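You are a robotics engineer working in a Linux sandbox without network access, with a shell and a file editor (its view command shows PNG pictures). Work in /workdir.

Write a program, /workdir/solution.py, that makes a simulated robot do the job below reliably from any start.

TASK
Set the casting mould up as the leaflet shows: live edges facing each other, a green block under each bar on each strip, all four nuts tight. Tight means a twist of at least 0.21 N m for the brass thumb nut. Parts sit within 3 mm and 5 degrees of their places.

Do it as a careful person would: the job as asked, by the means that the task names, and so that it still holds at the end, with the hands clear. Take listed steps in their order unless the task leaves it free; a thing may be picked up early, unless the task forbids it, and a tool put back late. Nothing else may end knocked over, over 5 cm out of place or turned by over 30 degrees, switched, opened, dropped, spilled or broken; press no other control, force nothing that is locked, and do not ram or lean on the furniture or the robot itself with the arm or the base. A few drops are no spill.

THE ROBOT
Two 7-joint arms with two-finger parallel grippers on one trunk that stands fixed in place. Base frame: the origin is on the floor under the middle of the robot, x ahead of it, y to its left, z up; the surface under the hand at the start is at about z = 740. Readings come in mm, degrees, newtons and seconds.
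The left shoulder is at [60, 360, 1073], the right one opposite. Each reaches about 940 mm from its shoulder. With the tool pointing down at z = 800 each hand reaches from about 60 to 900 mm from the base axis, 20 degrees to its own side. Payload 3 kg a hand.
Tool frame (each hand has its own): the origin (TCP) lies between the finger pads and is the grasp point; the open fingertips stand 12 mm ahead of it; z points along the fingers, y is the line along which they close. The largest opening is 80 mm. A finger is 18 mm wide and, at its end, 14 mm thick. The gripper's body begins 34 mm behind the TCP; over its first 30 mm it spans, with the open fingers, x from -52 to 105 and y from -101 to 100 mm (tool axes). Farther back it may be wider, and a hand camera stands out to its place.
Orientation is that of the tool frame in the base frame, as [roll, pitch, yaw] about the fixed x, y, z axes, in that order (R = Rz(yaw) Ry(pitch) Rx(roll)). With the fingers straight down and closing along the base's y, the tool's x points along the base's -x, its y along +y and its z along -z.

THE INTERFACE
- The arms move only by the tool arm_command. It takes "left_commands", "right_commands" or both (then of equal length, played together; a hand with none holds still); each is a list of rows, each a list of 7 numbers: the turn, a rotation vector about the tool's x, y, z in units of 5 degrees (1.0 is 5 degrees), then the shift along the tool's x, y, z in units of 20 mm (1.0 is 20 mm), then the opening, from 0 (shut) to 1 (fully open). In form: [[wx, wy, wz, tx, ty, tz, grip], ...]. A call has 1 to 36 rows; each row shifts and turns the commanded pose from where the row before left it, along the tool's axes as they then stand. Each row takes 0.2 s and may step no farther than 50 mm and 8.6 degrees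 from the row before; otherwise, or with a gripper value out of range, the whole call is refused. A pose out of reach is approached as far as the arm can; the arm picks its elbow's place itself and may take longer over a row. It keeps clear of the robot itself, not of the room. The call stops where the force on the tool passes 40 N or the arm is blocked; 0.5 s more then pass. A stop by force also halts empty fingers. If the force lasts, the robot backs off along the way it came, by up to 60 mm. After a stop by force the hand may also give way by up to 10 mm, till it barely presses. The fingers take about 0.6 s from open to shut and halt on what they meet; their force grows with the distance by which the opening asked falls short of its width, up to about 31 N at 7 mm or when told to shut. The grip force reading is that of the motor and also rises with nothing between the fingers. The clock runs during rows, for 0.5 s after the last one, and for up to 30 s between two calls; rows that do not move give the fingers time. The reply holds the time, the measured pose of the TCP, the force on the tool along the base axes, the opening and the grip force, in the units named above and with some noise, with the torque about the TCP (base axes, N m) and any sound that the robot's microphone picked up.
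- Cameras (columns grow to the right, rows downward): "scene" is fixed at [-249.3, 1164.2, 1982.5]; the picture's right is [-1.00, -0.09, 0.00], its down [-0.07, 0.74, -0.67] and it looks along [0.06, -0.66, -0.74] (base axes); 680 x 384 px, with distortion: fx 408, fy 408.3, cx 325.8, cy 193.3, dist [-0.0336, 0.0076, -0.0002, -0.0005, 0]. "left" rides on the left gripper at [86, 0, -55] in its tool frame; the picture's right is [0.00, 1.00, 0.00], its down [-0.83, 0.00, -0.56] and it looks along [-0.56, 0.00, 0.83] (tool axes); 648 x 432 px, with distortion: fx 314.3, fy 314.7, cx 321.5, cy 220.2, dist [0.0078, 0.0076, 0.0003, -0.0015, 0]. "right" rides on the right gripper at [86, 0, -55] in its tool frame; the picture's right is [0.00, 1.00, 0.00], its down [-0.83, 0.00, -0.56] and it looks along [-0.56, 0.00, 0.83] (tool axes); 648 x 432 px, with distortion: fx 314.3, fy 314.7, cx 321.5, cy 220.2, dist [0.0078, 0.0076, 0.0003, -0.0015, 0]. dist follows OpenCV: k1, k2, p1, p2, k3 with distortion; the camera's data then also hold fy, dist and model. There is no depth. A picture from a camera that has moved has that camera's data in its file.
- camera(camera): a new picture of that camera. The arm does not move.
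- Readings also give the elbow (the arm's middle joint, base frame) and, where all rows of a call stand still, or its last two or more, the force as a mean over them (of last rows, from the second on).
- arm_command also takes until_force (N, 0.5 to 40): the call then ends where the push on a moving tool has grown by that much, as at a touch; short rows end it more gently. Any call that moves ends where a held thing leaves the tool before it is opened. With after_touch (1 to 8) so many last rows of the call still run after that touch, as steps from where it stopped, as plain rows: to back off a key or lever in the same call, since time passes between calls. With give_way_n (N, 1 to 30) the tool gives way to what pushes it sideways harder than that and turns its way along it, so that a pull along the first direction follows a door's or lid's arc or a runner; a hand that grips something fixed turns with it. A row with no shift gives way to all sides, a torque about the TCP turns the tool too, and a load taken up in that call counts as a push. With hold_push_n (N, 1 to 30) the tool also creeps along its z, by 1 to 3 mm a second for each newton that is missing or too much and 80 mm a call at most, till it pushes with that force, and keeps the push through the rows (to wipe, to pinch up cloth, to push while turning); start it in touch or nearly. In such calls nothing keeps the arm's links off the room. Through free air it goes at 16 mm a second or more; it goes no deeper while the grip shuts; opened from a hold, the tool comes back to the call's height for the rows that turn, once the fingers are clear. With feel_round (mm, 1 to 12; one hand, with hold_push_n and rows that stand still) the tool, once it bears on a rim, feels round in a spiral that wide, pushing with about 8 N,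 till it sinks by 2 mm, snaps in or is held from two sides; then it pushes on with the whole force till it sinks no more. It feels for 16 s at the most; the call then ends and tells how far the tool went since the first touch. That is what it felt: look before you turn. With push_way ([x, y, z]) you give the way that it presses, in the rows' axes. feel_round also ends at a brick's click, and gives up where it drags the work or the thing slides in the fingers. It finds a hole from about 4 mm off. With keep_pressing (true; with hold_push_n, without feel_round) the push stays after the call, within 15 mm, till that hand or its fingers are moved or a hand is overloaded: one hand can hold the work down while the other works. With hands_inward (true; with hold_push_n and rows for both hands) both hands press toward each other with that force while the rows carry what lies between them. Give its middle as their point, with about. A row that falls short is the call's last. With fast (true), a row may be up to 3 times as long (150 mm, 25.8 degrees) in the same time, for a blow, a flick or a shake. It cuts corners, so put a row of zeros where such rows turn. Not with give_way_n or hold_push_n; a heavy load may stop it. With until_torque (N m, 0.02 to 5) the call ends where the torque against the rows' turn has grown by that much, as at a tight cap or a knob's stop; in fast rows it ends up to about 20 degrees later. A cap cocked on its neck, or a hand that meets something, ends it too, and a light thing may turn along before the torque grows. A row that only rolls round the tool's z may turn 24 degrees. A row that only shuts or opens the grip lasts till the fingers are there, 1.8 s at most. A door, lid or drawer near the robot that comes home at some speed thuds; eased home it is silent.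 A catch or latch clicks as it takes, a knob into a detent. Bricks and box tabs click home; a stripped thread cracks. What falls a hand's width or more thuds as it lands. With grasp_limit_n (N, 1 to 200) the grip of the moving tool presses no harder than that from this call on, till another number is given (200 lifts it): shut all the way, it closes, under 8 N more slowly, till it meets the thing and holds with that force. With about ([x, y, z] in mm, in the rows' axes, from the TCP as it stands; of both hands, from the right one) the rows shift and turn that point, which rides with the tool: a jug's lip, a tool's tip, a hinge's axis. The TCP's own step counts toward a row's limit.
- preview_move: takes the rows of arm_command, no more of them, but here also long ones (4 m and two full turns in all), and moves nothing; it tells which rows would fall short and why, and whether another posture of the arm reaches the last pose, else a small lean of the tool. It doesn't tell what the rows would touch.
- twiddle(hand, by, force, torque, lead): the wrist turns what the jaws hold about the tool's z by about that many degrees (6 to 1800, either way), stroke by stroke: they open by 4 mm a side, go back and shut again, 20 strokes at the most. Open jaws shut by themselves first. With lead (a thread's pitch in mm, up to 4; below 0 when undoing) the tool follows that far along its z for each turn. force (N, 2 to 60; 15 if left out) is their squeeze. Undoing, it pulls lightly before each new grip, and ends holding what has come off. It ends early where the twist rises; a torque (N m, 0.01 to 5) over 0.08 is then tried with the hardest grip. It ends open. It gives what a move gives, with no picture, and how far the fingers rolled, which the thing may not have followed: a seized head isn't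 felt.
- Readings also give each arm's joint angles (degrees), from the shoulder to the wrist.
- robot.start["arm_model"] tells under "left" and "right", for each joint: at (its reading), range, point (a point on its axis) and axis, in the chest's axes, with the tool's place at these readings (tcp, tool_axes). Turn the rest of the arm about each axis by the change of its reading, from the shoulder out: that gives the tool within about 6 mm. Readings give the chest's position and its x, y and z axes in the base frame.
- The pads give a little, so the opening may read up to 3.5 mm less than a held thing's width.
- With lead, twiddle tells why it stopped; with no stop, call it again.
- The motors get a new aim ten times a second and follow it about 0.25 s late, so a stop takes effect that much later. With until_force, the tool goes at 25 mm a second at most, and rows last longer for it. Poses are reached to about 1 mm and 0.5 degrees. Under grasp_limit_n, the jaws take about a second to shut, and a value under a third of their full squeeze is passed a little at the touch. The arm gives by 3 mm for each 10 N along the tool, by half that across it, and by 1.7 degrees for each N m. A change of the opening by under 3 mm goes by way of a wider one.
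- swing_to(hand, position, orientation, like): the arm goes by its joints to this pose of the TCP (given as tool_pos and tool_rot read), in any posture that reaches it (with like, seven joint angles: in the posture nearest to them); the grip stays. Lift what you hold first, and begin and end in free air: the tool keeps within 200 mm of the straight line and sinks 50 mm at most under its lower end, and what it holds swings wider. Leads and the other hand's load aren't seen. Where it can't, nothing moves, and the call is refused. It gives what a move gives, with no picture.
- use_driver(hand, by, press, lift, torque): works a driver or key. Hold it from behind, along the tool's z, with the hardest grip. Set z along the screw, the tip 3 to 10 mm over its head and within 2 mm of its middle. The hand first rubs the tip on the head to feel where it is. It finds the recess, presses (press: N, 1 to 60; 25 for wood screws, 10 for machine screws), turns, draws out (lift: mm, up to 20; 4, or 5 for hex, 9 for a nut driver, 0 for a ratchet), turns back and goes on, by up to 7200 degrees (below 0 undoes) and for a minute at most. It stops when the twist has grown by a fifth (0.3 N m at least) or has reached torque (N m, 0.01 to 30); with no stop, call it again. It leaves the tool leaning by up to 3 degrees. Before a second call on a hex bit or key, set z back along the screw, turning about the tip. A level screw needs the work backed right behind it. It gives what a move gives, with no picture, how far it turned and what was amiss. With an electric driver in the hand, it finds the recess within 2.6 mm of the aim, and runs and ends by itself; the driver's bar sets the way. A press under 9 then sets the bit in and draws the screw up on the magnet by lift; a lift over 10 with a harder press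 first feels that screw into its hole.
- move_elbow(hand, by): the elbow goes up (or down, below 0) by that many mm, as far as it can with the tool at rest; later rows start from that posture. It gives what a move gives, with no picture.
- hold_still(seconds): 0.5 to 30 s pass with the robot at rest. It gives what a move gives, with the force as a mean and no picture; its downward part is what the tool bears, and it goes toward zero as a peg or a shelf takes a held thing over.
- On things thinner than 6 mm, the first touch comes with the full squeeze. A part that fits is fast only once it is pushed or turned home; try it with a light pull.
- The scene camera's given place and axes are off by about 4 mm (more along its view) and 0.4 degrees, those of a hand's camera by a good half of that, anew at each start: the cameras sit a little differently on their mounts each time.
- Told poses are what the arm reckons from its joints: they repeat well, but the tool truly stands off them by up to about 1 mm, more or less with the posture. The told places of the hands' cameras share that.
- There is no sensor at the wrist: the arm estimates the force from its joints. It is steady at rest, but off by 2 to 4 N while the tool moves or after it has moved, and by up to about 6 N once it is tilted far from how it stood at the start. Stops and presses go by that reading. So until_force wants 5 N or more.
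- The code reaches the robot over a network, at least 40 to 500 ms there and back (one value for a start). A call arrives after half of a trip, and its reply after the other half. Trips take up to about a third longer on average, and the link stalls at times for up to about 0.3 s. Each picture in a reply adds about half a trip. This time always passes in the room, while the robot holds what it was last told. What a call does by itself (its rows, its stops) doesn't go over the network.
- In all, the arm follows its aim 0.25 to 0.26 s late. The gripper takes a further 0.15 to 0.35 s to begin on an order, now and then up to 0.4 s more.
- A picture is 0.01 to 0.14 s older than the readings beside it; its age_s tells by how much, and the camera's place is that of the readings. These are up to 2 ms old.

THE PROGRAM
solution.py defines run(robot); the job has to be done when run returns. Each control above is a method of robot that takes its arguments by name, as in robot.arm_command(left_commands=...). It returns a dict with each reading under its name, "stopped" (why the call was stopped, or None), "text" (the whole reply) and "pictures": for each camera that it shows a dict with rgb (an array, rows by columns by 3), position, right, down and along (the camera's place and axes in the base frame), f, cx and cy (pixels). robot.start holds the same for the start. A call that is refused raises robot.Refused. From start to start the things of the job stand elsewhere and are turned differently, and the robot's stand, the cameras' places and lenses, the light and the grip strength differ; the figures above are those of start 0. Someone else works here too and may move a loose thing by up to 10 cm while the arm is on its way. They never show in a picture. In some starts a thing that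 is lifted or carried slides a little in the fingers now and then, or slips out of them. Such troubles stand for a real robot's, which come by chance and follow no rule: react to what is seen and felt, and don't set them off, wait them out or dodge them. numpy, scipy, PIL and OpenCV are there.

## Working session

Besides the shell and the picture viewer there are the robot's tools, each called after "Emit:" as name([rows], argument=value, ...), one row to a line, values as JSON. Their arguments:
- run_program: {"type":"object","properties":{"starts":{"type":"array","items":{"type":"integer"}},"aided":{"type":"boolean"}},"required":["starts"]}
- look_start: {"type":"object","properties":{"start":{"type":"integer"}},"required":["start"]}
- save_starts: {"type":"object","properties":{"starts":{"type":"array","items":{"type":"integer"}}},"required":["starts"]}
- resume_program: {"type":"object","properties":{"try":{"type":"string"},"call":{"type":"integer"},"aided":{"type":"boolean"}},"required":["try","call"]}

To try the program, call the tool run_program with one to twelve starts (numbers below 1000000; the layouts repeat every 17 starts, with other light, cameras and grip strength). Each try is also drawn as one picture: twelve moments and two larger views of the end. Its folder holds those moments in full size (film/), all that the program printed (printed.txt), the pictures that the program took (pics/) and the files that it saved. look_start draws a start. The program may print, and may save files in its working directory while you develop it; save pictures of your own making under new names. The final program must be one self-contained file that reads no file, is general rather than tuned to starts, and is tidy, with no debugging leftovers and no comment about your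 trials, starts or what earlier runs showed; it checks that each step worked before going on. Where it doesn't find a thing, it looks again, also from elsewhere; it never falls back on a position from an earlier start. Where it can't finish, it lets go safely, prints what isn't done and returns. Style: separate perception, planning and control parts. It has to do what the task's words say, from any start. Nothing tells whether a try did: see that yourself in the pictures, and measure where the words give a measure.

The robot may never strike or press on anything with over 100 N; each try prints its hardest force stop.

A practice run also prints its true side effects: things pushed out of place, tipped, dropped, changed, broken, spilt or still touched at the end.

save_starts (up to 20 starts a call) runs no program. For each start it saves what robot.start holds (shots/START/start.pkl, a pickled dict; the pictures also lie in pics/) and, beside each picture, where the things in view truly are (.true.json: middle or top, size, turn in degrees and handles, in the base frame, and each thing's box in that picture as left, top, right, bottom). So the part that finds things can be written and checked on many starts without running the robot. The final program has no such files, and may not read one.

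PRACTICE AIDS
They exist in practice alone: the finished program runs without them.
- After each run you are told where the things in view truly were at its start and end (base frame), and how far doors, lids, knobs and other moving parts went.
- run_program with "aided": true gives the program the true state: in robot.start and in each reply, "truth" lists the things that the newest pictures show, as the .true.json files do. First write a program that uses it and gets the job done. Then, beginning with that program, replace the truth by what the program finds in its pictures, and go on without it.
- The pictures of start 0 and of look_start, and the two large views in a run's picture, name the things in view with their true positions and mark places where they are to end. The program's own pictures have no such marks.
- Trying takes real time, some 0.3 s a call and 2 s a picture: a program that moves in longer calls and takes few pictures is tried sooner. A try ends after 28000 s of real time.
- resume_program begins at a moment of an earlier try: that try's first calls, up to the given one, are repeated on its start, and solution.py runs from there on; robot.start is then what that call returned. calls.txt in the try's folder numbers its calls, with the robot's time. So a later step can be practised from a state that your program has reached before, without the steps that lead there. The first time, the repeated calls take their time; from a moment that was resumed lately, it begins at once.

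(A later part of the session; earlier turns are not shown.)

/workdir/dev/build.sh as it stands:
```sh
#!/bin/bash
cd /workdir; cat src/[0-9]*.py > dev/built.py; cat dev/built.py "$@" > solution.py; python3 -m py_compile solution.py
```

Emit:
run_program(starts=[1,2,3,9])

```text
start 1: the program ran to its end; ended at 187 s after 80 calls; force stops 0; side effects: none; picture: runs/019_start1/film.png
truly, at the start (base frame, mm): mould base middle [532.0, -27.0, 787.0], turned -90.0 degrees; long mould wall middle [500.0, 195.0, 770.0], turned -180.0 degrees; short mould wall middle [425.0, 315.0, 770.0], turned -180.0 degrees; red live-edge strip middle [493.0, -248.0, 761.0], turned 174.0 degrees; hold-down bar middle [525.0, -354.0, 755.0], turned -13.0 degrees; long mould wall middle [519.0, 377.0, 770.0], turned 93.0 degrees; short mould wall middle [316.0, 358.0, 761.0], turned -77.0 degrees; yellow live-edge strip middle [329.0, -355.0, 752.0], turned -90.0 degrees; hold-down bar middle [540.0, -425.0, 755.0], turned -180.0 degrees; pressure block middle [393.0, -360.0, 760.0], turned 153.0 degrees; pressure block middle [340.0, -108.0, 751.0], turned 161.0 degrees; pressure block middle [393.0, -147.0, 751.0], turned -178.0 degrees; pressure block middle [358.0, 6.0, 751.0], turned 153.0 degrees; brass thumb nut middle [321.0, 227.0, 747.0], turned 146.0 degrees; brass thumb nut middle [632.0, 442.0, 747.0], turned -95.0 degrees; brass thumb nut middle [706.0, 277.0, 747.0], turned -45.0 degrees
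truly, at the end (base frame, mm): mould base middle [532.0, -27.0, 787.0], turned -90.0 degrees; long mould wall middle [500.0, 195.0, 770.0], turned -180.0 degrees; short mould wall middle [425.0, 315.0, 770.0], turned -180.0 degrees; red live-edge strip middle [502.0, -28.0, 770.0], turned 90.0 degrees; hold-down bar middle [525.0, -354.0, 755.0], turned -13.0 degrees; long mould wall middle [519.0, 377.0, 770.0], turned 93.0 degrees; short mould wall middle [316.0, 358.0, 761.0], turned -77.0 degrees; yellow live-edge strip middle [329.0, -355.0, 752.0], turned -90.0 degrees; hold-down bar middle [540.0, -425.0, 755.0], turned -180.0 degrees; pressure block middle [393.0, -360.0, 760.0], turned 153.0 degrees; pressure block middle [340.0, -108.0, 751.0], turned 161.0 degrees; pressure block middle [393.0, -147.0, 751.0], turned -178.0 degrees; pressure block middle [358.0, 6.0, 751.0], turned 153.0 degrees; brass thumb nut middle [321.0, 227.0, 747.0], turned 146.0 degrees; brass thumb nut middle [632.0, 442.0, 747.0], turned -95.0 degrees; brass thumb nut middle [442.0, 372.0, 756.0], turned -96.0 degrees
[37|37] cal right True [531.7 -27.  757.4] h-89.9 t0.0 [-0.9 -3.2  1.6  0.1  0.3 -0.1]
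[48|53] cal left True [531.8 -28.4 757.4] h-90.0 t0.0 [-1.4  2.9 -1.   0.2  0.3 -0. ]
[48|53] missing {}
[48|53] plan red strip [ 494.5 -248.4  761. ] h174.1 t0.0 left c8 hold[0.  1.6 5. ] p0 tw[93.7  0.   0. ] -> slot [501.6 -28.4 769.4]
[54|74]  confirm red strip [ 492.8 -249.5  760.5] h174.1 t1.3 s0.65 d[ 1.6  1.3 -0.5 -1.3 -0.1 -0. ]
[54|74] plan red strip [ 492.8 -249.5  760.5] h174.1 t1.3 left c9 hold[0.  1.6 5. ] p0 tw[93.8  0.8  1.1] -> slot [501.6 -28.4 769.4]
[57|80]   lower gap -0.4 xy [-0.1  0.1] F [-0.1 -0.2 -0.2] T [-0.1  0.   1.1] 
[58|82]   close w 33.6 F [-1.2  1.2  1.8]
[62|86]  held red strip s0.82 n29 d(tool)[-0.3 -0.1  1.5] rot[-0.  -0.  -0.8] in tool [-0.4  1.5  6.4]
[62|86]  base [531.4 -28.8 757.8] h-90.0 t0.0 d [ 0.3 -0.4  0.4  0. ]
[64|88]  held red strip s0.80 n28 d(tool)[ 0.   0.1 -0.1] rot[ 0.  -0.3 -0.1] in tool [-0.4  1.5  6.3]
[64|88]  base [531.6 -28.7 757.7] h-89.9 t0.1 d [-0.1  0.1 -0.1  0. ]
[66|92]   lower gap -0.0 xy [-0.1 -0.3] F [-0.1 -0.2  0.3] T [0.  0.4 0.9] 
[68|94] plan yellow strip [ 329.  -355.9  754.2] h-90.1 t3.9 left c20 hold[-14.    2.9  10. ] p0 tw[23.7 -3.3  1.9] -> slot [561.7 -28.7 769.7]
[74|101]  confirm yellow strip [ 328.6 -356.9  751.2] h-89.7 t0.1 s0.63 d[ 1.  -0.2 -3.   3.9 -0.5  0.3]
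there is no way to take a yellow strip
there is no way to take a yellow strip
there is no way to take a yellow strip
there is no way to take a yellow strip
there is no way to take a yellow strip
there is no way to take a yellow strip
there is no way to take a yellow strip
there is no way to take a yellow strip
there is no way to take a yellow strip
there is no way to take a yellow strip
there is no way to take a yellow strip
there is no way to take a yellow strip
there is no way to take a yellow strip
there is no way to take a yellow strip
there is no way to take a yellow strip
Not done, still to be placed: yellow strip, long wall, long wall, short wall, short wall, block, block, block, block, bar, bar, nut, nut, nut, nut
[80|187] END

start 2: the program ran to its end; ended at 942 s after 698 calls; force stops 0; side effects: none; picture: runs/019_start2/film.png
truly, at the start (base frame, mm): mould base middle [635.0, -6.0, 787.0], turned -92.0 degrees; long mould wall middle [600.0, 195.0, 770.0], turned -180.0 degrees; short mould wall middle [481.0, 423.0, 768.0], turned 107.0 degrees; red live-edge strip middle [617.0, -221.0, 761.0], turned -3.0 degrees; hold-down bar middle [639.0, -350.0, 755.0], turned -180.0 degrees; long mould wall middle [600.0, 255.0, 770.0], turned 0.0 degrees; short mould wall middle [604.0, 360.0, 770.0], turned 126.0 degrees; yellow live-edge strip middle [639.0, -282.0, 761.0], turned -180.0 degrees; hold-down bar middle [639.0, -408.0, 755.0], turned -180.0 degrees; pressure block middle [458.0, 13.0, 751.0], turned -125.0 degrees; pressure block middle [413.0, -445.0, 751.0], turned 125.0 degrees; brass thumb nut middle [543.0, 500.0, 747.0], turned 175.0 degrees; brass thumb nut middle [426.0, 177.0, 747.0], turned -69.0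 degrees; brass thumb nut middle [426.0, 302.0, 747.0], turned -93.0 degrees; brass thumb nut middle [398.0, 367.0, 747.0], turned 52.0 degrees; timber parts board middle [599.0, -309.0, 744.0], turned -90.0 degrees
truly, at the end (base frame, mm): mould base middle [634.0, -6.0, 787.0], turned -92.0 degrees; long mould wall middle [578.0, -4.0, 773.0], turned 88.0 degrees; short mould wall middle [630.0, -111.0, 773.0], turned 178.0 degrees; red live-edge strip middle [604.0, -5.0, 770.0], turned 87.0 degrees; hold-down bar middle [639.0, -350.0, 755.0], turned -180.0 degrees; long mould wall middle [690.0, -8.0, 773.0], turned -92.0 degrees; short mould wall middle [639.0, 100.0, 773.0], turned 178.0 degrees; yellow live-edge strip middle [664.0, -7.0, 770.0], turned -92.0 degrees; hold-down bar middle [639.0, -408.0, 755.0], turned -180.0 degrees; pressure block middle [449.0, 131.0, 752.0], turned -165.0 degrees; pressure block middle [494.0, 97.0, 752.0], turned -158.0 degrees; pressure block middle [633.0, -64.0, 770.0], turned 88.0 degrees; pressure block middle [651.0, -59.0, 793.0], turned 30.0 degrees; brass thumb nut middle [543.0, 500.0, 747.0], turned 175.0 degrees; brass thumb nut middle [426.0, 177.0, 747.0], turned -69.0 degrees; brass thumb nut middle [426.0, 302.0, 747.0], turned -93.0 degrees
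[-0.3  0.1 -0.6] T [ 1.7 -1.   0.1] stopped in row 8 (left hand): the force 
a block won't go into its place
[646|870]   lower gap 21.1 xy [ 0.2 -0.5] F [0.1 0.7 0.5] T [-0.5 -0.4 -0.2] stopped in row 3 (left hand): the force 
[648|873] plan block [488.3 107.5 751. ] h-67.4 t0.0 left c6 hold[ 0.  0. 10.] p0 tw[8.1 0.  0. ] -> slot [603.1  50.4 792.8]
[654|879]  confirm block [481.9 123.9 772. ] h0.1 t1.8 s0.63 d[-17.6   0.3  21.    0.2  -1.9  67.5]
[654|879] plan block [481.9 123.9 772. ] h0.1 t1.8 left c6 hold[ 0.  0. 10.] p0 tw[6.8 0.  0. ] -> slot [603.1  50.4 792.8]
[657|885]   lower gap -0.2 xy [-0.1  0.5] F [-1.  -0.4 -0.4] T [ 1.6 -1.   0.6] 
[658|886]   close w 23.0 F [-0.4  0.  -0.3]
[662|890]  held block s0.61 n23 d(tool)[-8.8 -0.2  7.9] rot[-0.1 11.2  0. ] in tool [-9.4 -0.2 17.8]
[662|890]  base [634.6  -6.3 757.8] h-92.3 t0.1 d [ 0.4  0.1 -0.  -0. ]
[664|892]  held block s0.40 n19 d(tool)[-9.6  0.2 10.7] rot[-0.1 15.9 -0. ] in tool [-19.1  -0.   28.4]
[664|892]  base [634.5  -5.9 757.9] h-92.3 t0.1 d [-0.4 -0.1  0.  -0. ]
[666|895]   lower gap 7.1 xy [ 1.2 -0.3] F [ 2.5  1.3 -0.1] T [-1.  -3.  -1.5] stopped in row 8 (left hand): the force 
a block won't go into its place
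[670|904]   lower gap 17.9 xy [-0.2  0.7] F [0.  0.9 1.9] T [-0.6  0.2 -0.1] stopped in row 5 (left hand): the force 
[672|906] plan block [487.7 108.8 751. ] h-67.6 t0.0 left c6 hold[ 0.  0. 10.] p0 tw[7.8 0.  0. ] -> slot [603.2  50.4 792.8]
[678|912]  confirm block [483.5 120.9 749.8] h-67.6 t1.6 s0.93 d[-12.9   0.7  -1.2  -0.7  -1.4  -0. ]
[678|912] plan block [483.5 120.9 749.8] h-67.6 t1.6 left c6 hold[ 0.  0. 10.] p0 tw[6.8 0.  0. ] -> slot [603.2  50.4 792.8]
[681|918]   lower gap -0.2 xy [ 0.  -0.4] F [0.9 0.4 1.2] T [0.7 0.7 1.7] 
[682|919]   close w 23.0 F [0.9 0.6 0.5]
[686|924]  held block s0.80 n29 d(tool)[-7.2 -0.1  6. ] rot[-0.3  9.1 -0. ] in tool [-6.6 -0.2 16.1]
[686|924]  base [634.3  -5.9 757.9] h-92.2 t0.1 d [ 0.1 -0.3  0.   0.1]
[688|925]  held block s0.46 n24 d(tool)[-8.  -0.   8.5] rot[-0.2 10.9 -0. ] in tool [-14.5  -0.2  24.6]
[688|925]  base [634.3  -6.1 757.8] h-92.2 t0.1 d [ 0.2  0.  -0.  -0. ]
[690|928]   lower gap 7.0 xy [-0.5 -0.1] F [-0.4  1.  -0.4] T [ 0.1 -2.  -1. ] stopped in row 7 (left hand): the force 
a block won't go into its place
[694|936]   lower gap 11.5 xy [-0.  -0.7] F [-0.2  2.   0.1] T [-0.5 -0.9 -0.2] stopped in row 5 (left hand): the force 
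Not done, still to be placed: block, block, bar, bar, nut, nut, nut, nut
[698|942] END

start 3: the program ran to its end; ended at 1902 s after 1478 calls; force stops 0; side effects: none; picture: runs/019_start3/film.png
truly, at the start (base frame, mm): mould base middle [528.0, 27.0, 787.0], turned -89.0 degrees; long mould wall middle [500.0, 245.0, 770.0], turned -180.0 degrees; short mould wall middle [356.0, 107.0, 761.0], turned 165.0 degrees; red live-edge strip middle [540.0, -178.0, 761.0], turned -180.0 degrees; hold-down bar middle [540.0, -317.0, 755.0], turned -180.0 degrees; long mould wall middle [500.0, 305.0, 770.0], turned 0.0 degrees; short mould wall middle [317.0, 381.0, 761.0], turned -87.0 degrees; yellow live-edge strip middle [532.0, -264.0, 761.0], turned -3.0 degrees; hold-down bar middle [540.0, -375.0, 755.0], turned -180.0 degrees; pressure block middle [341.0, 35.0, 751.0], turned -86.0 degrees; pressure block middle [396.0, -118.0, 751.0], turned -89.0 degrees; pressure block middle [355.0, -242.0, 760.0], turned -160.0 degrees; pressure block middle [334.0, -14.0, 751.0], turned -82.0 degrees; brass thumb nut middle [381.0, 463.0, 752.0], turned -119.0 degrees; brass thumb nut middle [709.0, 434.0, 747.0], turned -128.0 degrees; brass thumb nut middle [587.0, 411.0, 756.0], turned -143.0 degrees
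truly, at the end (base frame, mm): mould base middle [528.0, 27.0, 787.0], turned -89.0 degrees; long mould wall middle [471.0, 26.0, 773.0], turned 91.0 degrees; short mould wall middle [526.0, 133.0, 773.0], turned -179.0 degrees; red live-edge strip middle [498.0, 27.0, 770.0], turned 91.0 degrees; hold-down bar middle [540.0, -317.0, 755.0], turned -180.0 degrees; long mould wall middle [583.0, 28.0, 773.0], turned -89.0 degrees; short mould wall middle [530.0, -79.0, 773.0], turned -179.0 degrees; yellow live-edge strip middle [558.0, 27.0, 770.0], turned -89.0 degrees; hold-down bar middle [540.0, -375.0, 755.0], turned -180.0 degrees; pressure block middle [390.0, 97.0, 752.0], turned 24.0 degrees; pressure block middle [562.0, -27.0, 793.0], turned -154.0 degrees; pressure block middle [494.0, -28.0, 793.0], turned 134.0 degrees; pressure block middle [552.0, 82.0, 793.0], turned 9.0 degrees; brass thumb nut middle [709.0, 434.0, 747.0], turned -128.0 degrees; brass thumb nut middle [587.0, 411.0, 756.0], turned -143.0 degrees; wall parts board middle [500.0, 335.0, 748.0], turned -90.0 degrees
1. ] h-67.4 t0.0 left c5 hold[ 0.  0. 10.] p0 tw[14.3 -0.  -0. ] -> slot [493.1  82.6 792.6]
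the left arm fell short
[620|815] plan block [379.9 121.7 751. ] h-67.4 t0.0 left c5 hold[ 0.  0. 10.] p0 tw[14.3 -0.  -0. ] -> slot [493.1  82.6 792.6]
the left arm fell short
[727|951] plan block [379.9 121.7 751. ] h-67.4 t0.0 left c5 hold[ 0.  0. 10.] p0 tw[14.3 -0.  -0. ] -> slot [493.1  82.6 792.6]
the left arm fell short
[834|1086] plan block [379.9 121.7 751. ] h-67.4 t0.0 left c5 hold[ 0.  0. 10.] p0 tw[14.3 -0.  -0. ] -> slot [493.1  82.6 792.6]
the left arm fell short
[941|1222] plan block [379.9 121.7 751. ] h-67.4 t0.0 left c5 hold[ 0.  0. 10.] p0 tw[14.3 -0.  -0. ] -> slot [493.1  82.6 792.6]
the left arm fell short
[1048|1357] plan block [379.9 121.7 751. ] h-67.4 t0.0 left c5 hold[ 0.  0. 10.] p0 tw[14.3 -0.  -0. ] -> slot [493.1  82.6 792.6]
the left arm fell short
[1155|1493] plan block [379.9 121.7 751. ] h-67.4 t0.0 left c5 hold[ 0.  0. 10.] p0 tw[14.3 -0.  -0. ] -> slot [493.1  82.6 792.6]
the left arm fell short
[1262|1628] plan block [379.9 121.7 751. ] h-67.4 t0.0 left c5 hold[ 0.  0. 10.] p0 tw[14.3 -0.  -0. ] -> slot [493.1  82.6 792.6]
the left arm fell short
[1369|1764] plan block [379.9 121.7 751. ] h-67.4 t0.0 left c5 hold[ 0.  0. 10.] p0 tw[14.3 -0.  -0. ] -> slot [493.1  82.6 792.6]
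the left arm fell short
Traceback (most recent call last):
  File "solution.py", line 1924, in run
    try: _run(_Robot(robot))
         ~~~~^^^^^^^^^^^^^^^
  File "solution.py", line 1884, in run
    job.place.park(arm)
    ~~~~~~~~~~~~~~^^^^^
  File "solution.py", line 1494, in park
    self.travel(arm, PARKING[arm.side])
    ~~~~~~~~~~~^^^^^^^^^^^^^^^^^^^^^^^^
  File "solution.py", line 1490, in travel
    arm.glide(*path)
    ~~~~~~~~~^^^^^^^
  File "solution.py", line 1413, in glide
    raise Trouble(f"the {self.side} arm fell short")
<run_path>.Trouble: the left arm fell short
Traceback (most recent call last):
  File "solution.py", line 1924, in run
    try: _run(_Robot(robot))
         ~~~~^^^^^^^^^^^^^^^
  File "solution.py", line 1884, in run
    job.place.park(arm)
    ~~~~~~~~~~~~~~^^^^^
  File "solution.py", line 1494, in park
    self.travel(arm, PARKING[arm.side])
    ~~~~~~~~~~~^^^^^^^^^^^^^^^^^^^^^^^^
  File "solution.py", line 1490, in travel
    arm.glide(*path)
    ~~~~~~~~~^^^^^^^
  File "solution.py", line 1413, in glide
    raise Trouble(f"the {self.side} arm fell short")
<run_path>.Trouble: the left arm fell short

[1478|1902] END

start 9: the program ran to its end; ended at 891 s after 634 calls; force stops 0; side effects: none; picture: runs/019_start9/film.png
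truly, at the start (base frame, mm): mould base middle [553.0, 175.0, 787.0], turned -92.0 degrees; long mould wall middle [550.0, 395.0, 770.0], turned -180.0 degrees; short mould wall middle [618.0, 663.0, 761.0], turned -107.0 degrees; red live-edge strip middle [590.0, -28.0, 761.0], turned -180.0 degrees; hold-down bar middle [590.0, -167.0, 755.0], turned -180.0 degrees; long mould wall middle [550.0, 455.0, 770.0], turned 0.0 degrees; short mould wall middle [692.0, 495.0, 770.0], turned 4.0 degrees; yellow live-edge strip middle [590.0, -98.0, 761.0], turned -180.0 degrees; hold-down bar middle [590.0, -225.0, 755.0], turned -180.0 degrees; pressure block middle [410.0, -120.0, 760.0], turned 129.0 degrees; pressure block middle [405.0, 76.0, 751.0], turned -103.0 degrees; pressure block middle [381.0, -184.0, 751.0], turned 140.0 degrees; pressure block middle [355.0, 52.0, 751.0], turned 94.0 degrees; brass thumb nut middle [519.0, 677.0, 747.0], turned -141.0 degrees; brass thumb nut middle [394.0, 357.0, 749.0], turned 1.0 degrees; brass thumb nut middle [652.0, 554.0, 756.0], turned 158.0 degrees
truly, at the end (base frame, mm): mould base middle [552.0, 175.0, 787.0], turned -91.0 degrees; long mould wall middle [496.0, 177.0, 773.0], turned 88.0 degrees; short mould wall middle [550.0, 70.0, 773.0], turned 179.0 degrees; red live-edge strip middle [523.0, 176.0, 770.0], turned 89.0 degrees; hold-down bar middle [590.0, -167.0, 755.0], turned -180.0 degrees; long mould wall middle [609.0, 174.0, 773.0], turned -91.0 degrees; short mould wall middle [556.0, 282.0, 773.0], turned -1.0 degrees; yellow live-edge strip middle [583.0, 174.0, 770.0], turned -92.0 degrees; hold-down bar middle [590.0, -225.0, 755.0], turned -180.0 degrees; pressure block middle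 [517.0, 231.0, 793.0], turned -142.0 degrees; pressure block middle [554.0, -46.0, 760.0], turned -11.0 degrees; pressure block middle [520.0, 122.0, 793.0], turned -41.0 degrees; pressure block middle [551.0, 225.0, 769.0], turned -4.0 degrees; brass thumb nut middle [519.0, 677.0, 747.0], turned -141.0 degrees; brass thumb nut middle [394.0, 357.0, 749.0], turned 1.0 degrees; brass thumb nut middle [652.0, 554.0, 756.0], turned 158.0 degrees
[572|801] plan block [553.5 -51.1 759.8] h-0.0 t2.1 left c6 hold[ 0.  0. 10.] p0 tw[-5.2 -0.  -0. ] -> slot [585.1 119.3 793.4]
[575|807]   lower gap 0.2 xy [-0.  -0.2] F [-1.   0.6  0.2] T [-0.9  0.3 -0.8] 
[576|808]   close w 23.0 F [-1.3  0.7  0.4]
[580|813]  held block s0.60 n22 d(tool)[-9.7 -0.5  9.9] rot[-0.  11.3 -0. ] in tool [-9.4 -0.5 20.1]
[580|813]  base [552.9 175.  758.4] h-91.5 t0.1 d [ 0.2  0.   0.  -0.1]
[582|815]  held block s0.19 n15 d(tool)[-9.  -0.2  9.9] rot[ 0.1  3.8 -0. ] in tool [-18.5  -0.8  30. ]
a block is not in the fingers as it should be
[586|823]   lower gap -0.8 xy [0.5 0.7] F [-2.   0.7  1.8] T [-0.2 -1.8  1.9] 
[588|826] plan block [552.6 -55.4 760. ] h-89.7 t0.0 left c6 hold[ 0.  0. 10.] p0 tw[-4.6 -0.  -0. ] -> slot [585.  119.1 793.4]
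[594|832]  confirm block [555.  -47.2 758.8] h-179.7 t2.1 s0.77 d[ -8.1   2.4  -1.2   1.6  -1.7 -90. ]
[594|832] plan block [555.  -47.2 758.8] h-179.7 t2.1 left c6 hold[ 0.  0. 10.] p0 tw[-5.2  0.   0. ] -> slot [585.  119.1 793.4]
[597|837]   lower gap -0.5 xy [-0.1 -0.1] F [ 0.7  0.1 -0.4] T [-1.5  2.7  1.9] 
[598|839]   close w 23.0 F [ 0.8  0.  -0.6]
[602|843]  held block s0.65 n24 d(tool)[-9.2 -0.5  8.1] rot[-0.1 10.7 -0. ] in tool [-9.2 -0.5 17.6]
[602|843]  base [552.9 175.  758.4] h-91.5 t0.1 d [ 0. -0.  0.  0.]
[604|845]  held block s0.20 n15 d(tool)[-0.5 -0.2  0.8] rot[-0.1 -6.   0. ] in tool [-9.7 -0.7 18.4]
a block is not in the fingers as it should be
[608|854]   lower gap -0.3 xy [ 0.2 -0.2] F [-0.9  2.5 -0.3] T [-5.2  0.   2.2] 
[610|856] plan block [552.3 -56.2 760. ] h-89.7 t0.0 left c6 hold[ 0.  0. 10.] p0 tw[-4.5  0.   0. ] -> slot [585.  119.1 793.4]
[616|862]  confirm block [553.  -49.1 759.2] h-0.0 t1.9 s0.73 d[-7.1  0.7 -0.8 -2.2 -0.2 89.7]
[616|862] plan block [553.  -49.1 759.2] h-0.0 t1.9 left c6 hold[ 0.  0. 10.] p0 tw[-5.3 -0.  -0. ] -> slot [585.  119.1 793.4]
[619|868]   lower gap -0.8 xy [0.1 0.4] F [-2.1 -0.4  3. ] T [-2.7 -1.5  1.9] 
[620|869]   close w 23.0 F [-2.1 -0.6  2.7]
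[624|874]  held block s0.68 n25 d(tool)[-9.7 -0.5  8.9] rot[-0.1 11.5 -0. ] in tool [-10.2  -0.5  18.2]
[624|874]  base [552.9 174.8 758.4] h-91.6 t0.1 d [ 0.2 -0.   0.  -0. ]
[626|876]  held block s0.15 n13 d(tool)[-9.7  0.  11.8] rot[-0.3 14.1 -0. ] in tool [-19.9  -0.5  30. ]
a block is not in the fingers as it should be
[630|884]   lower gap -0.5 xy [-0.2  0. ] F [-3.2  0.   0.2] T [-0.9 -2.2  2.2] 
Not done, still to be placed: block, bar, bar, nut, nut, nut, nut
[634|891] END
```

```bash
cd /workdir; head -95 runs/019_start9/printed.txt | cut -c1-170; wc -l solution.py; ls runs/019_start9/pics | tr '\n' ' '
```

```text
[37|36] cal right True [552.7 176.3 757.8] h-91.6 t0.0 [-0.1  1.2  1.2  0.1 -0.1 -0.4]
[48|52] cal left True [553.1 174.6 758.4] h-91.8 t0.0 [ 2.3  0.2 -1.5 -0.   0.1  0. ]
[48|52] missing {}
[48|52] plan red strip [589.5 -27.3 761. ] h-179.9 t0.0 left c9 hold[ 0.   1.6 10. ] p0 tw[81.4  0.   0. ] -> slot [522.9 175.5 770.4]
[54|76]  confirm red strip [590.  -28.5 760.5] h-179.9 t1.0 s0.67 d[-0.4  1.2 -0.5 -1.   0.2 -0. ]
[54|76] plan red strip [590.  -28.5 760.5] h-179.9 t1.0 left c10 hold[ 0.   1.6 10. ] p0 tw[81.5  0.9  0.5] -> slot [522.9 175.5 770.4]
[57|81]   lower gap 0.4 xy [ 0.4 -0.8] F [-1.5  1.8  1. ] T [-4.1 -2.5  0.3] 
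[58|83]   close w 33.8 F [-1.3  1.9  0.7]
[62|88]  held red strip s0.84 n31 d(tool)[-0.4  0.7  1.5] rot[-0.  -0.  -0.5] in tool [-0.1  2.4 12. ]
[62|88]  base [553.1 174.5 758.5] h-91.8 t0.0 d [0.1 0.1 0.2 0. ]
[64|90]  held red strip s0.75 n27 d(tool)[-0.1  0.2 -0.6] rot[-0.  -0.1  0. ] in tool [-0.2  2.6 11.5]
[64|90]  base [553.2 174.  758.1] h-91.8 t0.0 d [ 0.5  0.1 -0.5 -0. ]
[66|93]   lower gap 0.6 xy [ 0.1 -0.8] F [-3.6  0.2 -0.6] T [-2.1 -3.1  1. ] 
[68|96] plan yellow strip [590.1 -96.4 761. ] h-179.9 t0.0 left c16 hold[-14.    2.9   5. ] p0 tw[-94.8   0.    0. ] -> slot [583.4 173.1 770.1]
[74|103]  confirm yellow strip [589.7 -98.7 760.5] h179.9 t1.0 s0.72 d[ 0.4  2.2 -0.5  1.  -0.1 -0.1]
[74|103] plan yellow strip [589.7 -98.7 760.5] h179.9 t1.0 left c16 hold[-14.    2.9   5. ] p0 tw[-94.7  -0.8  -0.6] -> slot [583.4 173.1 770.1]
[77|110]   lower gap 0.4 xy [ 0.6 -0.3] F [-1.8  0.7 -0.1] T [-2.1 -0.9  3.1] 
[78|111]   close w 31.7 F [-1.9  0.8 -0.4]
[82|116]  held yellow strip s0.65 n26 d(tool)[-0.7  0.3 -1.6] rot[-0.1 -0.2 -0.7] in tool [-15.3  -2.6   4.2]
[82|116]  base [553.  174.3 758.2] h-91.8 t0.0 d [-0.3 -0.2  0.2 -0.1]
[84|118]  held yellow strip s0.66 n26 d(tool)[ 0.1 -0.1  0.5] rot[-0.   0.1  0.2] in tool [-15.2  -2.8   4.6]
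[84|118]  base [553.3 174.4 758.2] h-91.8 t0.0 d [-0.1  0.3  0.   0.1]
[86|121]   lower gap 1.2 xy [ 0.8 -0.7] F [-1.3  0.   0.3] T [-3.3 -2.1  1.4] 
[94|129]  base [553.  174.2 758.1] h-91.8 t0.1 d [ 0.2 -0.3 -0.2 -0. ]
[94|129]  confirm red strip [523.  174.5 768.9] h87.9 t0.9 s0.87 d[-0.7 -0.2 -1.2  1.   0.1 -0.3]
[94|129]  sits red strip True [  0.7 -30.   10.8] h179.7 t0.9
[94|129]  confirm yellow strip [584.  173.1 769.3] h-91.9 t0.5 s0.79 d[ 0.2  0.8 -0.9  0.4 -0.  -0. ]
[94|129]  sits yellow strip True [ 0.2 31.  11.1] h-0.0 t0.5
[94|129] plan long wall [549.8 394.7 770. ] h-179.9 t0.0 left c6 hold[ 0.  0. 23.] p0 tw[41.  0.  0.] -> slot [497.1 176.  773. ]
[100|134]  confirm long wall [549.9 394.8 770.4] h179.9 t0.6 s0.66 d[-0.1 -0.1  0.4  0.5 -0.2 -0.2]
[100|134] plan long wall [549.9 394.8 770.4] h179.9 t0.6 left c6 hold[ 0.  0. 23.] p0 tw[40.8 -0.5  0.3] -> slot [497.1 176.  773. ]
[103|140]   lower gap -0.4 xy [-0.3 -0.9] F [-1.8  0.2  0.8] T [-2.8 -2.2  2.1] 
[104|141]   close w 11.5 F [-1.8 -0.6  1.1]
[108|147]  held long wall s0.68 n25 d(tool)[0.1 0.4 1.9] rot[ 0.2  0.4 -0.1] in tool [ 0.6  0.4 24.6]
[108|147]  base [553.2 174.5 758.3] h-91.8 t0.1 d [-0.2  0.1  0.2 -0. ]
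[110|148]  held long wall s0.62 n23 d(tool)[-0.   0.1 -0.9] rot[ 0.1 -0.9  0.1] in tool [ 0.5  0.5 23.7]
[110|148]  base [553.1 174.1 758.6] h-91.8 t0.1 d [ 0.4 -0.   0.3  0. ]
[112|152]   lower gap -0.2 xy [ 0.3 -0.4] F [-2.5  1.4 -1.2] T [-2.4 -1.4  1.2] 
[114|155]   lower gap 5.7 xy [ 1.  -0.6] F [-2.8  1.1  0. ] T [ 1.1 -1.7  1. ] stopped in row 7 (left hand): the force 
[115|156]   press [-0.2 -0.4  4.7] F [-4.9 -1.2  5.4] T [ 0.9 -2.5  0.9] 
[116|157]   press [ 0.7 -1.2  4.8] F [-4.3 -0.9  7.3] T [-3.5 -3.  -0.4] 
[117|159]   press [ 0.5 -0.5 -1.3] F [-3.7 -3.5  2. ] T [ 2.1 -2.2  0.2] 
[119|162] plan long wall [550.2 454.7 770. ] h0.1 t0.0 left c7 hold[ 0.  0. 23.] p0 tw[34.2 -0.  -0. ] -> slot [609.1 172.3 773.7]
[125|168]  confirm long wall [550.5 454.5 769.6] h-0.1 t0.7 s0.63 d[ 0.2 -0.2 -0.4 -0.6  0.1 -0.2]
[125|168] plan long wall [550.5 454.5 769.6] h-0.1 t0.7 left c7 hold[ 0.  0. 23.] p0 tw[34.  -0.6  0.2] -> slot [609.1 172.3 773.7]
[128|174]   lower gap -0.6 xy [-0.3  0.2] F [-2.7 -1.  -0.4] T [-1.4 -2.1  1.5] 
[129|175]   close w 11.5 F [-2.2 -1.1 -0.7]
[133|180]  held long wall s0.76 n25 d(tool)[-0.   0.4  1.1] rot[-0.4  0.1 -0. ] in tool [-0.2  0.4 23.7]
[133|180]  base [553.4 175.2 758.6] h-91.7 t0.1 d [-1.1  0.2  0.   0.1]
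[135|182]  held long wall s0.73 n24 d(tool)[ 0.1 -0.2 -0.3] rot[ 0.2  0.1 -0. ] in tool [-0.1  0.2 23.4]
[135|182]  base [553.3 174.3 758.6] h-91.8 t0.1 d [ 0.9 -0.   0.  -0.1]
[137|185]   lower gap 0.1 xy [ 0.7 -0.3] F [-1.9 -0.2 -3.1] T [-0.6 -1.8  2.4] 
[139|188]   lower gap 3.9 xy [-0.1  0. ] F [-3.6 -0.1 -2.3] T [-0.9 -3.1  0.7] stopped in row 7 (left hand): the force 
[140|189]   press [-0.8 -0.3 -2. ] F [-10.7   0.1   7.1] T [-0.2  1.1  0.3] 
[148|198]  base [553.1 174.5 758.3] h-91.8 t0.1 d [-0.2 -0.2 -0.3  0. ]
[148|198]  confirm long wall [610.1 172.5 772.5] h-91.8 t0.9 s0.91 d[ 0.3  1.1 -1.   0.8  0.1  0. ]
[148|198]  sits long wall True [ 0.3 57.1 14. ] h0.0 t0.9
[148|198]  confirm long wall [496.9 176.8 772.6] h88.2 t0.5 s0.64 d[ 0.5  0.2 -0.6 -0.3 -0.1 -0. ]
[148|198]  sits long wall True [ -0.5 -56.2  14.4] h180.0 t0.5
[148|198]  confirm red strip [524.3 174.8 769.1] h88.6 t1.1 s0.89 d[ 0.1 -1.2  0.   0.2  0.1  0.7]
[148|198]  confirm yellow strip [584.1 173.3 769.6] h-91.8 t1.3 s0.81 d[0.  0.1 0.1 0.7 0.  0. ]
[148|198] plan short wall [692.3 493.9 770. ] h4.4 t0.0 left c6 hold[ 0.  0. 23.] p0 tw[37.4 -0.  -0. ] -> slot [556.4 280.4 773.4]
[154|204]  confirm short wall [692.2 494.6 768.9] h4.4 t0.7 s0.82 d[-0.1  0.8 -1.1 -0.6 -0.3 -0. ]
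[154|204] plan short wall [692.2 494.6 768.9] h4.4 t0.7 left c6 hold[ 0.  0. 23.] p0 tw[37.3 -0.7 -0.2] -> slot [556.4 280.4 773.4]
[157|210]   lower gap -0.3 xy [ 1.  -0.8] F [-2.9  0.9 -0.5] T [-2.4 -2.1  2. ] 
[158|211]   close w 11.4 F [-2.9  1.4 -0.4]
[162|214]  held short wall s0.73 n40 d(tool)[-0.4 -0.  -0. ] rot[ 1.4 -0.4 -0.2] in tool [ 0.5  0.  22.5]
[162|214]  base [552.9 174.8 758.3] h-91.8 t0.1 d [-0.3 -0.2 -0.1  0. ]
[164|216]  held short wall s0.73 n37 d(tool)[ 0.   0.3 -0.4] rot[0.1 0.2 0. ] in tool [ 0.5  0.3 22.1]
[164|216]  base [552.9 174.9 758.3] h-91.8 t0.1 d [-0.1  0.   0.  -0. ]
[166|223]   lower gap 0.3 xy [1.1 0.5] F [-1.1 -0.3  0.5] T [ 0.9 -0.6  2.6] 
[168|225] plan short wall [618.6 661.9 761. ] h73.2 t0.0 left c7 hold[ 0.  0. 23.] p0 tw[89.9  0.   0. ] -> slot [549.6  69.  773.2]
[174|232]  confirm short wall [619.3 662.4 759.5] h73.2 t1.5 s0.91 d[ 0.7 -0.5 -1.5 -1.5 -0.3 -0. ]
[174|232] plan short wall [619.3 662.4 759.5] h73.2 t1.5 left c7 hold[ 0.  0. 23.] p0 tw[89.8 -0.8 -1.3] -> slot [549.6  69.  773.2]
[177|237]   lower gap 0.4 xy [0.7 0.2] F [-3.4  1.2  0.8] T [-1.4 -1.9  0.4] 
[178|238]   close w 11.4 F [-3.4  1.4  0.7]
[182|243]  held short wall s0.79 n41 d(tool)[-0.6  0.3 -0.1] rot[1.9 0.  0.1] in tool [-0.4  0.4 23.2]
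[182|243]  base [553.  174.7 758.3] h-91.8 t0.1 d [0.2 0.1 0.  0. ]
[184|245]  held short wall s0.89 n38 d(tool)[-0.2 -0.1 -1.3] rot[ 0.1 -1.1  0.1] in tool [-0.6  0.3 21.9]
[184|245]  base [553.  174.7 758.3] h-91.8 t0.1 d [-0. -0.  0. -0.]
[186|252]   lower gap 1.2 xy [0.3 0.4] F [-1.7  0.7  2.5] T [-0.8 -3.3 -0.5] 
[194|261]  base [553.3 174.7 758.5] h-91.7 t0.1 d [0.  0.3 0.2 0. ]
[194|261]  confirm long wall [610.1 173.4 772.4] h-91.7 t0.2 s0.90 d[-0.7 -0.3 -0.2 -0.7  0.  -0. ]
[194|261]  confirm long wall [497.2 176.4 772.8] h88.2 t0.8 s0.63 d[-0.5 -0.1  0.  -0.4  0.2 -0. ]
[194|261]  confirm short wall [550.1  69.6 772.7] h-1.6 t0.3 s0.91 d[-0.   0.9 -0.7 -0.4  0.1  0.1]
[194|261]  sits short wall True [105.1  -0.   14.3] h90.1 t0.3
[194|261]  confirm short wall [556.6 280.8 772.5] h-1.6 t0.5 s0.94 d[ 0.   0.2 -1.1  0.4  0.1  0.2]
[194|261]  sits short wall True [-106.2    0.    13.9] h90.2 t0.5
[194|261]  confirm red strip [524.3 175.  769.7] h88.7 t0.6 s0.83 d[ 0.1  0.2  0.4 -1.7 -0.   0. ]
[194|261]  confirm yellow strip [583.9 173.2 770.4] h-91.7 t1.6 s0.87 d[ 0.3 -0.4  0.6  0.4  0.1  0.1]
[194|261] plan block [355.6  52.4 751.3] h45.0 t1.2 left c4 hold[ 0.  0. 10.] p0 tw[ 1.1 -0.  -0. ] -> slot [521.3 230.6 793.5]
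[200|268]  confirm block [355.6  51.3 750.7] h45.0 t2.2 s0.92 d[-0.7 -0.8 -0.5 -1.9  1.   0. ]
[200|268] plan block [355.6  51.3 750.7] h45.0 t2.2 left c4 hold[ 0.  0. 10.] p0 tw[ 1.3 -0.  -0. ] -> slot [521.3 230.6 793.5]
[203|273]   lower gap -0.4 xy [-0.1 -0.3] F [-0.9  0.7 -1.5] T [-1.4 -0.6  1. ] 
[204|274]   close w 22.9 F [-0.8  0.6 -1.7]
1926 solution.py
000_left.json 000_left.png 000_right.json 000_right.png 000_scene.json 000_scene.png 006_left.json 006_left.png 009_left.json 009_left.png 013_left.json 013_left.png 016_left.json 016_left.png 022_right.json 022_right.png 025_right.json 025_right.png 029_right.json 029_right.png 033_right.json 033_right.png 036_right.json 036_right.png 040_right.json 040_right.png 043_right.json 043_right.png 049_left.json 049_left.png 053_left.json 053_left.png 056_left.json 056_left.png 060_left.json 060_left.png 064_left.json 064_left.png 074_left.json 074_left.png 076_left.json 076_left.png 085_left.json 085_left.png 088_left.json 088_left.png 098_left.json 098_left.png 100_left.json 100_left.png 109_left.json 109_left.png 112_left.json 112_left.png 115_left.json 115_left.png 119_left.json 119_left.png 128_left.json 128_left.png 131_left.json 131_left.png 144_left.json 144_left.png 148_left.json 148_left.png 157_left.json 157_left.png 159_left.json 159_left.png 170_left.json 170_left.png 174_left.json 174_left.png 177_left.json 177_left.png 180_left.json 180_left.png 189_left.json 189_left.png 191_left.json 191_left.png 199_left.json 199_left.png 203_left.json 203_left.png 212_left.json 212_left.png 214_left.json 214_left.png 221_left.json 221_left.png 225_left.json 225_left.png 228_left.json 228_left.png 231_left.json 231_left.png 240_left.json 240_left.png 242_left.json 242_left.png 254_left.json 254_left.png 258_left.json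 258_left.png 261_left.json 261_left.png 264_left.json 264_left.png 267_left.json 267_left.png 271_left.json 271_left.png 274_left.json 274_left.png 282_left.json 282_left.png 284_left.json 284_left.png 297_left.json 297_left.png 300_left.json 300_left.png 310_left.json 310_left.png 312_left.json 312_left.png 322_left.json 322_left.png 325_left.json 325_left.png 334_left.json 334_left.png 336_left.json 336_left.png 346_left.json 346_left.png 349_left.json 349_left.png 357_left.json 357_left.png 359_left.json 359_left.png 369_left.json 369_left.png 372_left.json 372_left.png 381_left.json 381_left.png 383_left.json 383_left.png 394_left.json 394_left.png 398_left.json 398_left.png 406_left.json 406_left.png 408_left.json 408_left.png 418_left.json 418_left.png 421_left.json 421_left.png 429_left.json 429_left.png 431_left.json 431_left.png 443_left.json 443_left.png 446_left.json 446_left.png 454_left.json 454_left.png 456_left.json 456_left.png 468_left.json 468_left.png 471_left.json 471_left.png 482_left.json 482_left.png 484_left.json 484_left.png 491_left.json 491_left.png 494_left.json 494_left.png 497_left.json 497_left.png 500_left.json 500_left.png 503_left.json 503_left.png 506_left.json 506_left.png 509_left.json 509_left.png 518_left.json 518_left.png 520_left.json 520_left.png 529_right.json 529_right.png 532_right.json 532_right.png 541_right.json 541_right.png 543_right.json 543_right.png 552_left.json 552_left.png 555_left.json 555_left.png 564_left.json 564_left.png 566_left.json 566_left.png 575_left.json 575_left.png 578_left.json 578_left.png 587_left.json 587_left.png 589_left.json 589_left.png 598_left.json 598_left.png 601_left.json 601_left.png 609_left.json 609_left.png 611_left.json 611_left.png 621_left.json 621_left.png 624_left.json 624_left.png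 632_left.json 632_left.png 634_left.json 634_left.png 644_left.json 644_left.png 647_left.json 647_left.png 655_left.json 655_left.png 657_left.json 657_left.png 666_left.json 666_left.png 669_left.json 669_left.png 678_left.json 678_left.png 680_left.json 680_left.png 
```

```bash
cd /workdir; grep -n "fell short" runs/019_start3/printed.txt | head -2; awk '/fell short/{exit} {print}' runs/019_start3/printed.txt | tail -22 | cut -c1-200; grep -h "press\|lower gap [1-9]" runs/019_start[23]/printed.txt | head -30 | cut -c1-150
```

```text
222:the left arm fell short
224:the left arm fell short
[370|490]  held block s0.62 n22 d(tool)[-3.   0.7  2.2] rot[-0.2 -0.6  0. ] in tool [-2.6  0.7 12. ]
[370|490]  base [528.2  28.4 757.7] h-88.8 t0.2 d [-0.9  0.1  0.  -0.2]
[372|491]  held block s0.70 n25 d(tool)[-5.3 -0.   5.4] rot[-0.2  4.8  0. ] in tool [-7.9  0.6 17.4]
[372|491]  base [528.   28.4 757.7] h-88.8 t0.2 d [ 0.  -0.2  0.   0. ]
[374|494]   lower gap 5.9 xy [0.8 0.1] F [ 0.8 -0.8  1.7] T [5.1 2.  1.1] stopped in row 7 (left hand): the force 
a block won't go into its place
[378|503]   lower gap -0.6 xy [-0.4  0.5] F [ 1.5 -0.5  1.4] T [2.3 2.2 0.8] 
[380|505] plan block [379.7  80.5 751. ] h-45.0 t0.0 left c5 hold[ 0.  0. 10.] p0 tw[41.1 -0.  -0. ] -> slot [493.1  82.6 792.6]
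[386|513]  confirm block [374.6  87.3 750. ] h-45.0 t2.1 s0.90 d[-8.4  1.1 -1.   0.8 -1.9  0. ]
[386|513] plan block [374.6  87.3 750. ] h-45.0 t2.1 left c5 hold[ 0.  0. 10.] p0 tw[40.9 -0.  -0. ] -> slot [493.1  82.6 792.6]
[389|518]   lower gap 0.0 xy [0.  0.1] F [ 1.6 -0.5  2.2] T [ 1.8 -0.4  1.1] 
[390|520]   close w 23.0 F [ 1.5 -0.5  2.4]
[394|523]  held block s0.66 n27 d(tool)[-9.1  0.6  7.9] rot[-0.5  9.8  0. ] in tool [-9.   0.5 18. ]
[394|523]  base [528.1  28.6 757.7] h-88.8 t0.2 d [-0.3  0.2  0.   0. ]
[396|525]  held block s0.52 n21 d(tool)[-8.   0.2  8.6] rot[-0.1 15.2 -0. ] in tool [-17.1   0.8  26.6]
[396|525]  base [528.   28.4 757.7] h-88.8 t0.2 d [ 0.3 -0.1 -0.  -0. ]
[398|528]   lower gap 8.2 xy [-0.5 -0.6] F [ 0.7 -1.   2.6] T [3.2 2.  2.1] stopped in row 8 (left hand): the force 
a block won't go into its place
[402|538]   lower gap 28.3 xy [-0.2  1.8] F [ 1.9 -1.2  2.2] T [3.2 1.8 1.8] 
[404|540] plan block [379.9 121.7 751. ] h-67.4 t0.0 left c5 hold[ 0.  0. 10.] p0 tw[14.3 -0.  -0. ] -> slot [493.1  82.6 792.6]
[492|650] PREVIEW left hand would fall short: row 10 (row 10: joint 2, 7 at its end (1 is at the shoulder); short by 3.0 mm and 14.0 degrees; another posture of the arm reaches the last pose)
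[499|658] PREVIEW left hand would fall short: row 5 (row 5: joint 1, 7 at its end (1 is at the shoulder); short by 4.0 mm and 19.0 degrees; another posture of the arm reaches the last pose)
[196|257]   lower gap 5.3 xy [ 0.9 -1.2] F [ 0.8 -0.1 -0.4] T [ 0.1  1.2 -0.5] stopped in row 7 (left hand): the force 
[197|258]   press [-0.6 -0.2  4.3] F [-0.2  0.3  6.5] T [ 0.4  1.  -1.4] 
[198|260]   press [-0.7 -0.2  4.2] F [-0.9  0.5  6.6] T [ 1.8 -0.3  0.3] 
[199|261]   press [ 0.2 -0.4  3.5] F [-0.3 -0.7  5. ] T [ 3.1 -0.8  1.3] 
[200|263]   press [0.3 0.7 1.5] F [1.2 0.5 4.9] T [3.5 0.5 0. ] 
[201|264]   press [-0.1  1.2 -1.6] F [-1.2  3.9  5.5] T [-2.5  0.9 -0.1] 
[227|298]   lower gap 1.7 xy [1.4 0.4] F [-1.3 -1.1  3.5] T [-1.2 -3.  -1. ] 
[247|327]   lower gap 1.1 xy [ 1.1 -0.3] F [0.4 0.1 2.9] T [-2.  -2.2  1.4] 
[275|364]   lower gap 2.5 xy [0.  0.5] F [-0.5 -1.3 -0.8] T [-0.8 -1.9  0.4] stopped in row 8 (right hand): the force
[297|393]   lower gap 8.6 xy [0.7 0.6] F [1.5 0.3 0.2] T [1.2 0.2 1. ] stopped in row 7 (left hand): the force 
[354|473]   lower gap 6.2 xy [-0.1 -0.4] F [1.4 0.4 0. ] T [ 0.5 -0.7 -1. ] stopped in row 8 (left hand): the force 
[406|548]   lower gap 10.3 xy [0.9 0.6] F [ 0.1 -0.7  1.2] T [ 0.7 -0.7 -0.7] stopped in row 7 (left hand): the force 
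[447|601]   lower gap 10.9 xy [ 0.4 -0.4] F [-0.1  0.3  0.7] T [-0.1 -1.4 -0.9] stopped in row 7 (left hand): the force 
[451|610]   lower gap 1.4 xy [-0.5 -0.2] F [ 1.   1.1 -0.1] T [-0.5  1.4 -1.2] stopped in row 8 (left hand): the force 
[473|635]   lower gap 9.5 xy [0.1 1.2] F [-0.7  0.7 -0.1] T [-0.1 -3.  -0.4] stopped in row 7 (left hand): the force 
[499|670]   lower gap 8.8 xy [0.4 0.3] F [-0.1  0.8  0.1] T [ 0.4 -1.   0.2] stopped in row 7 (left hand): the force 
[562|758]   lower gap 5.3 xy [ 1.5 -0.3] F [-0.8  0.5 -0.4] T [ 0.9 -1.5 -0.8] stopped in row 8 (left hand): the force 
[601|810]   lower gap 6.4 xy [-0.2 -0.5] F [-0.9  1.3  0.7] T [-0.2 -2.4 -1. ] stopped in row 8 (left hand): the force 
[642|862]   lower gap 6.1 xy [0.2 0.1] F [-0.3  0.1 -0.6] T [ 1.7 -1.   0.1] stopped in row 8 (left hand): the force 
[646|870]   lower gap 21.1 xy [ 0.2 -0.5] F [0.1 0.7 0.5] T [-0.5 -0.4 -0.2] stopped in row 3 (left hand): the force 
[666|895]   lower gap 7.1 xy [ 1.2 -0.3] F [ 2.5  1.3 -0.1] T [-1.  -3.  -1.5] stopped in row 8 (left hand): the force 
[670|904]   lower gap 17.9 xy [-0.2  0.7] F [0.  0.9 1.9] T [-0.6  0.2 -0.1] stopped in row 5 (left hand): the force 
[690|928]   lower gap 7.0 xy [-0.5 -0.1] F [-0.4  1.  -0.4] T [ 0.1 -2.  -1. ] stopped in row 7 (left hand): the force 
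[694|936]   lower gap 11.5 xy [-0.  -0.7] F [-0.2  2.   0.1] T [-0.5 -0.9 -0.2] stopped in row 5 (left hand): the force 
[86|121]   lower gap 1.0 xy [ 0.4 -0.6] F [ 0.4 -0.5  0.6] T [2.9 0.8 0.2] 
[140|183]   lower gap 3.8 xy [0.2 0.6] F [0.2 0.  2.5] T [4.  0.3 1.1] stopped in row 7 (left hand): the force 
[141|184]   press [-0.9 -0.4  2.5] F [-2.7  0.6  4.6] T [3.3 0.5 0.9] 
[142|186]   press [-0.2 -0.9  2.6] F [-0.4 -1.3  6.1] T [4.4 0.4 1.6] 
[143|187]   press [ 1.  -0.6  2.6] F [ 1.3 -1.1  5.5] T [4.1 0.9 1.4] 
[144|188]   press [ 0.6 -0.4  2.8] F [1.6 2.  7.6] T [2.6 3.  0.2] 
```

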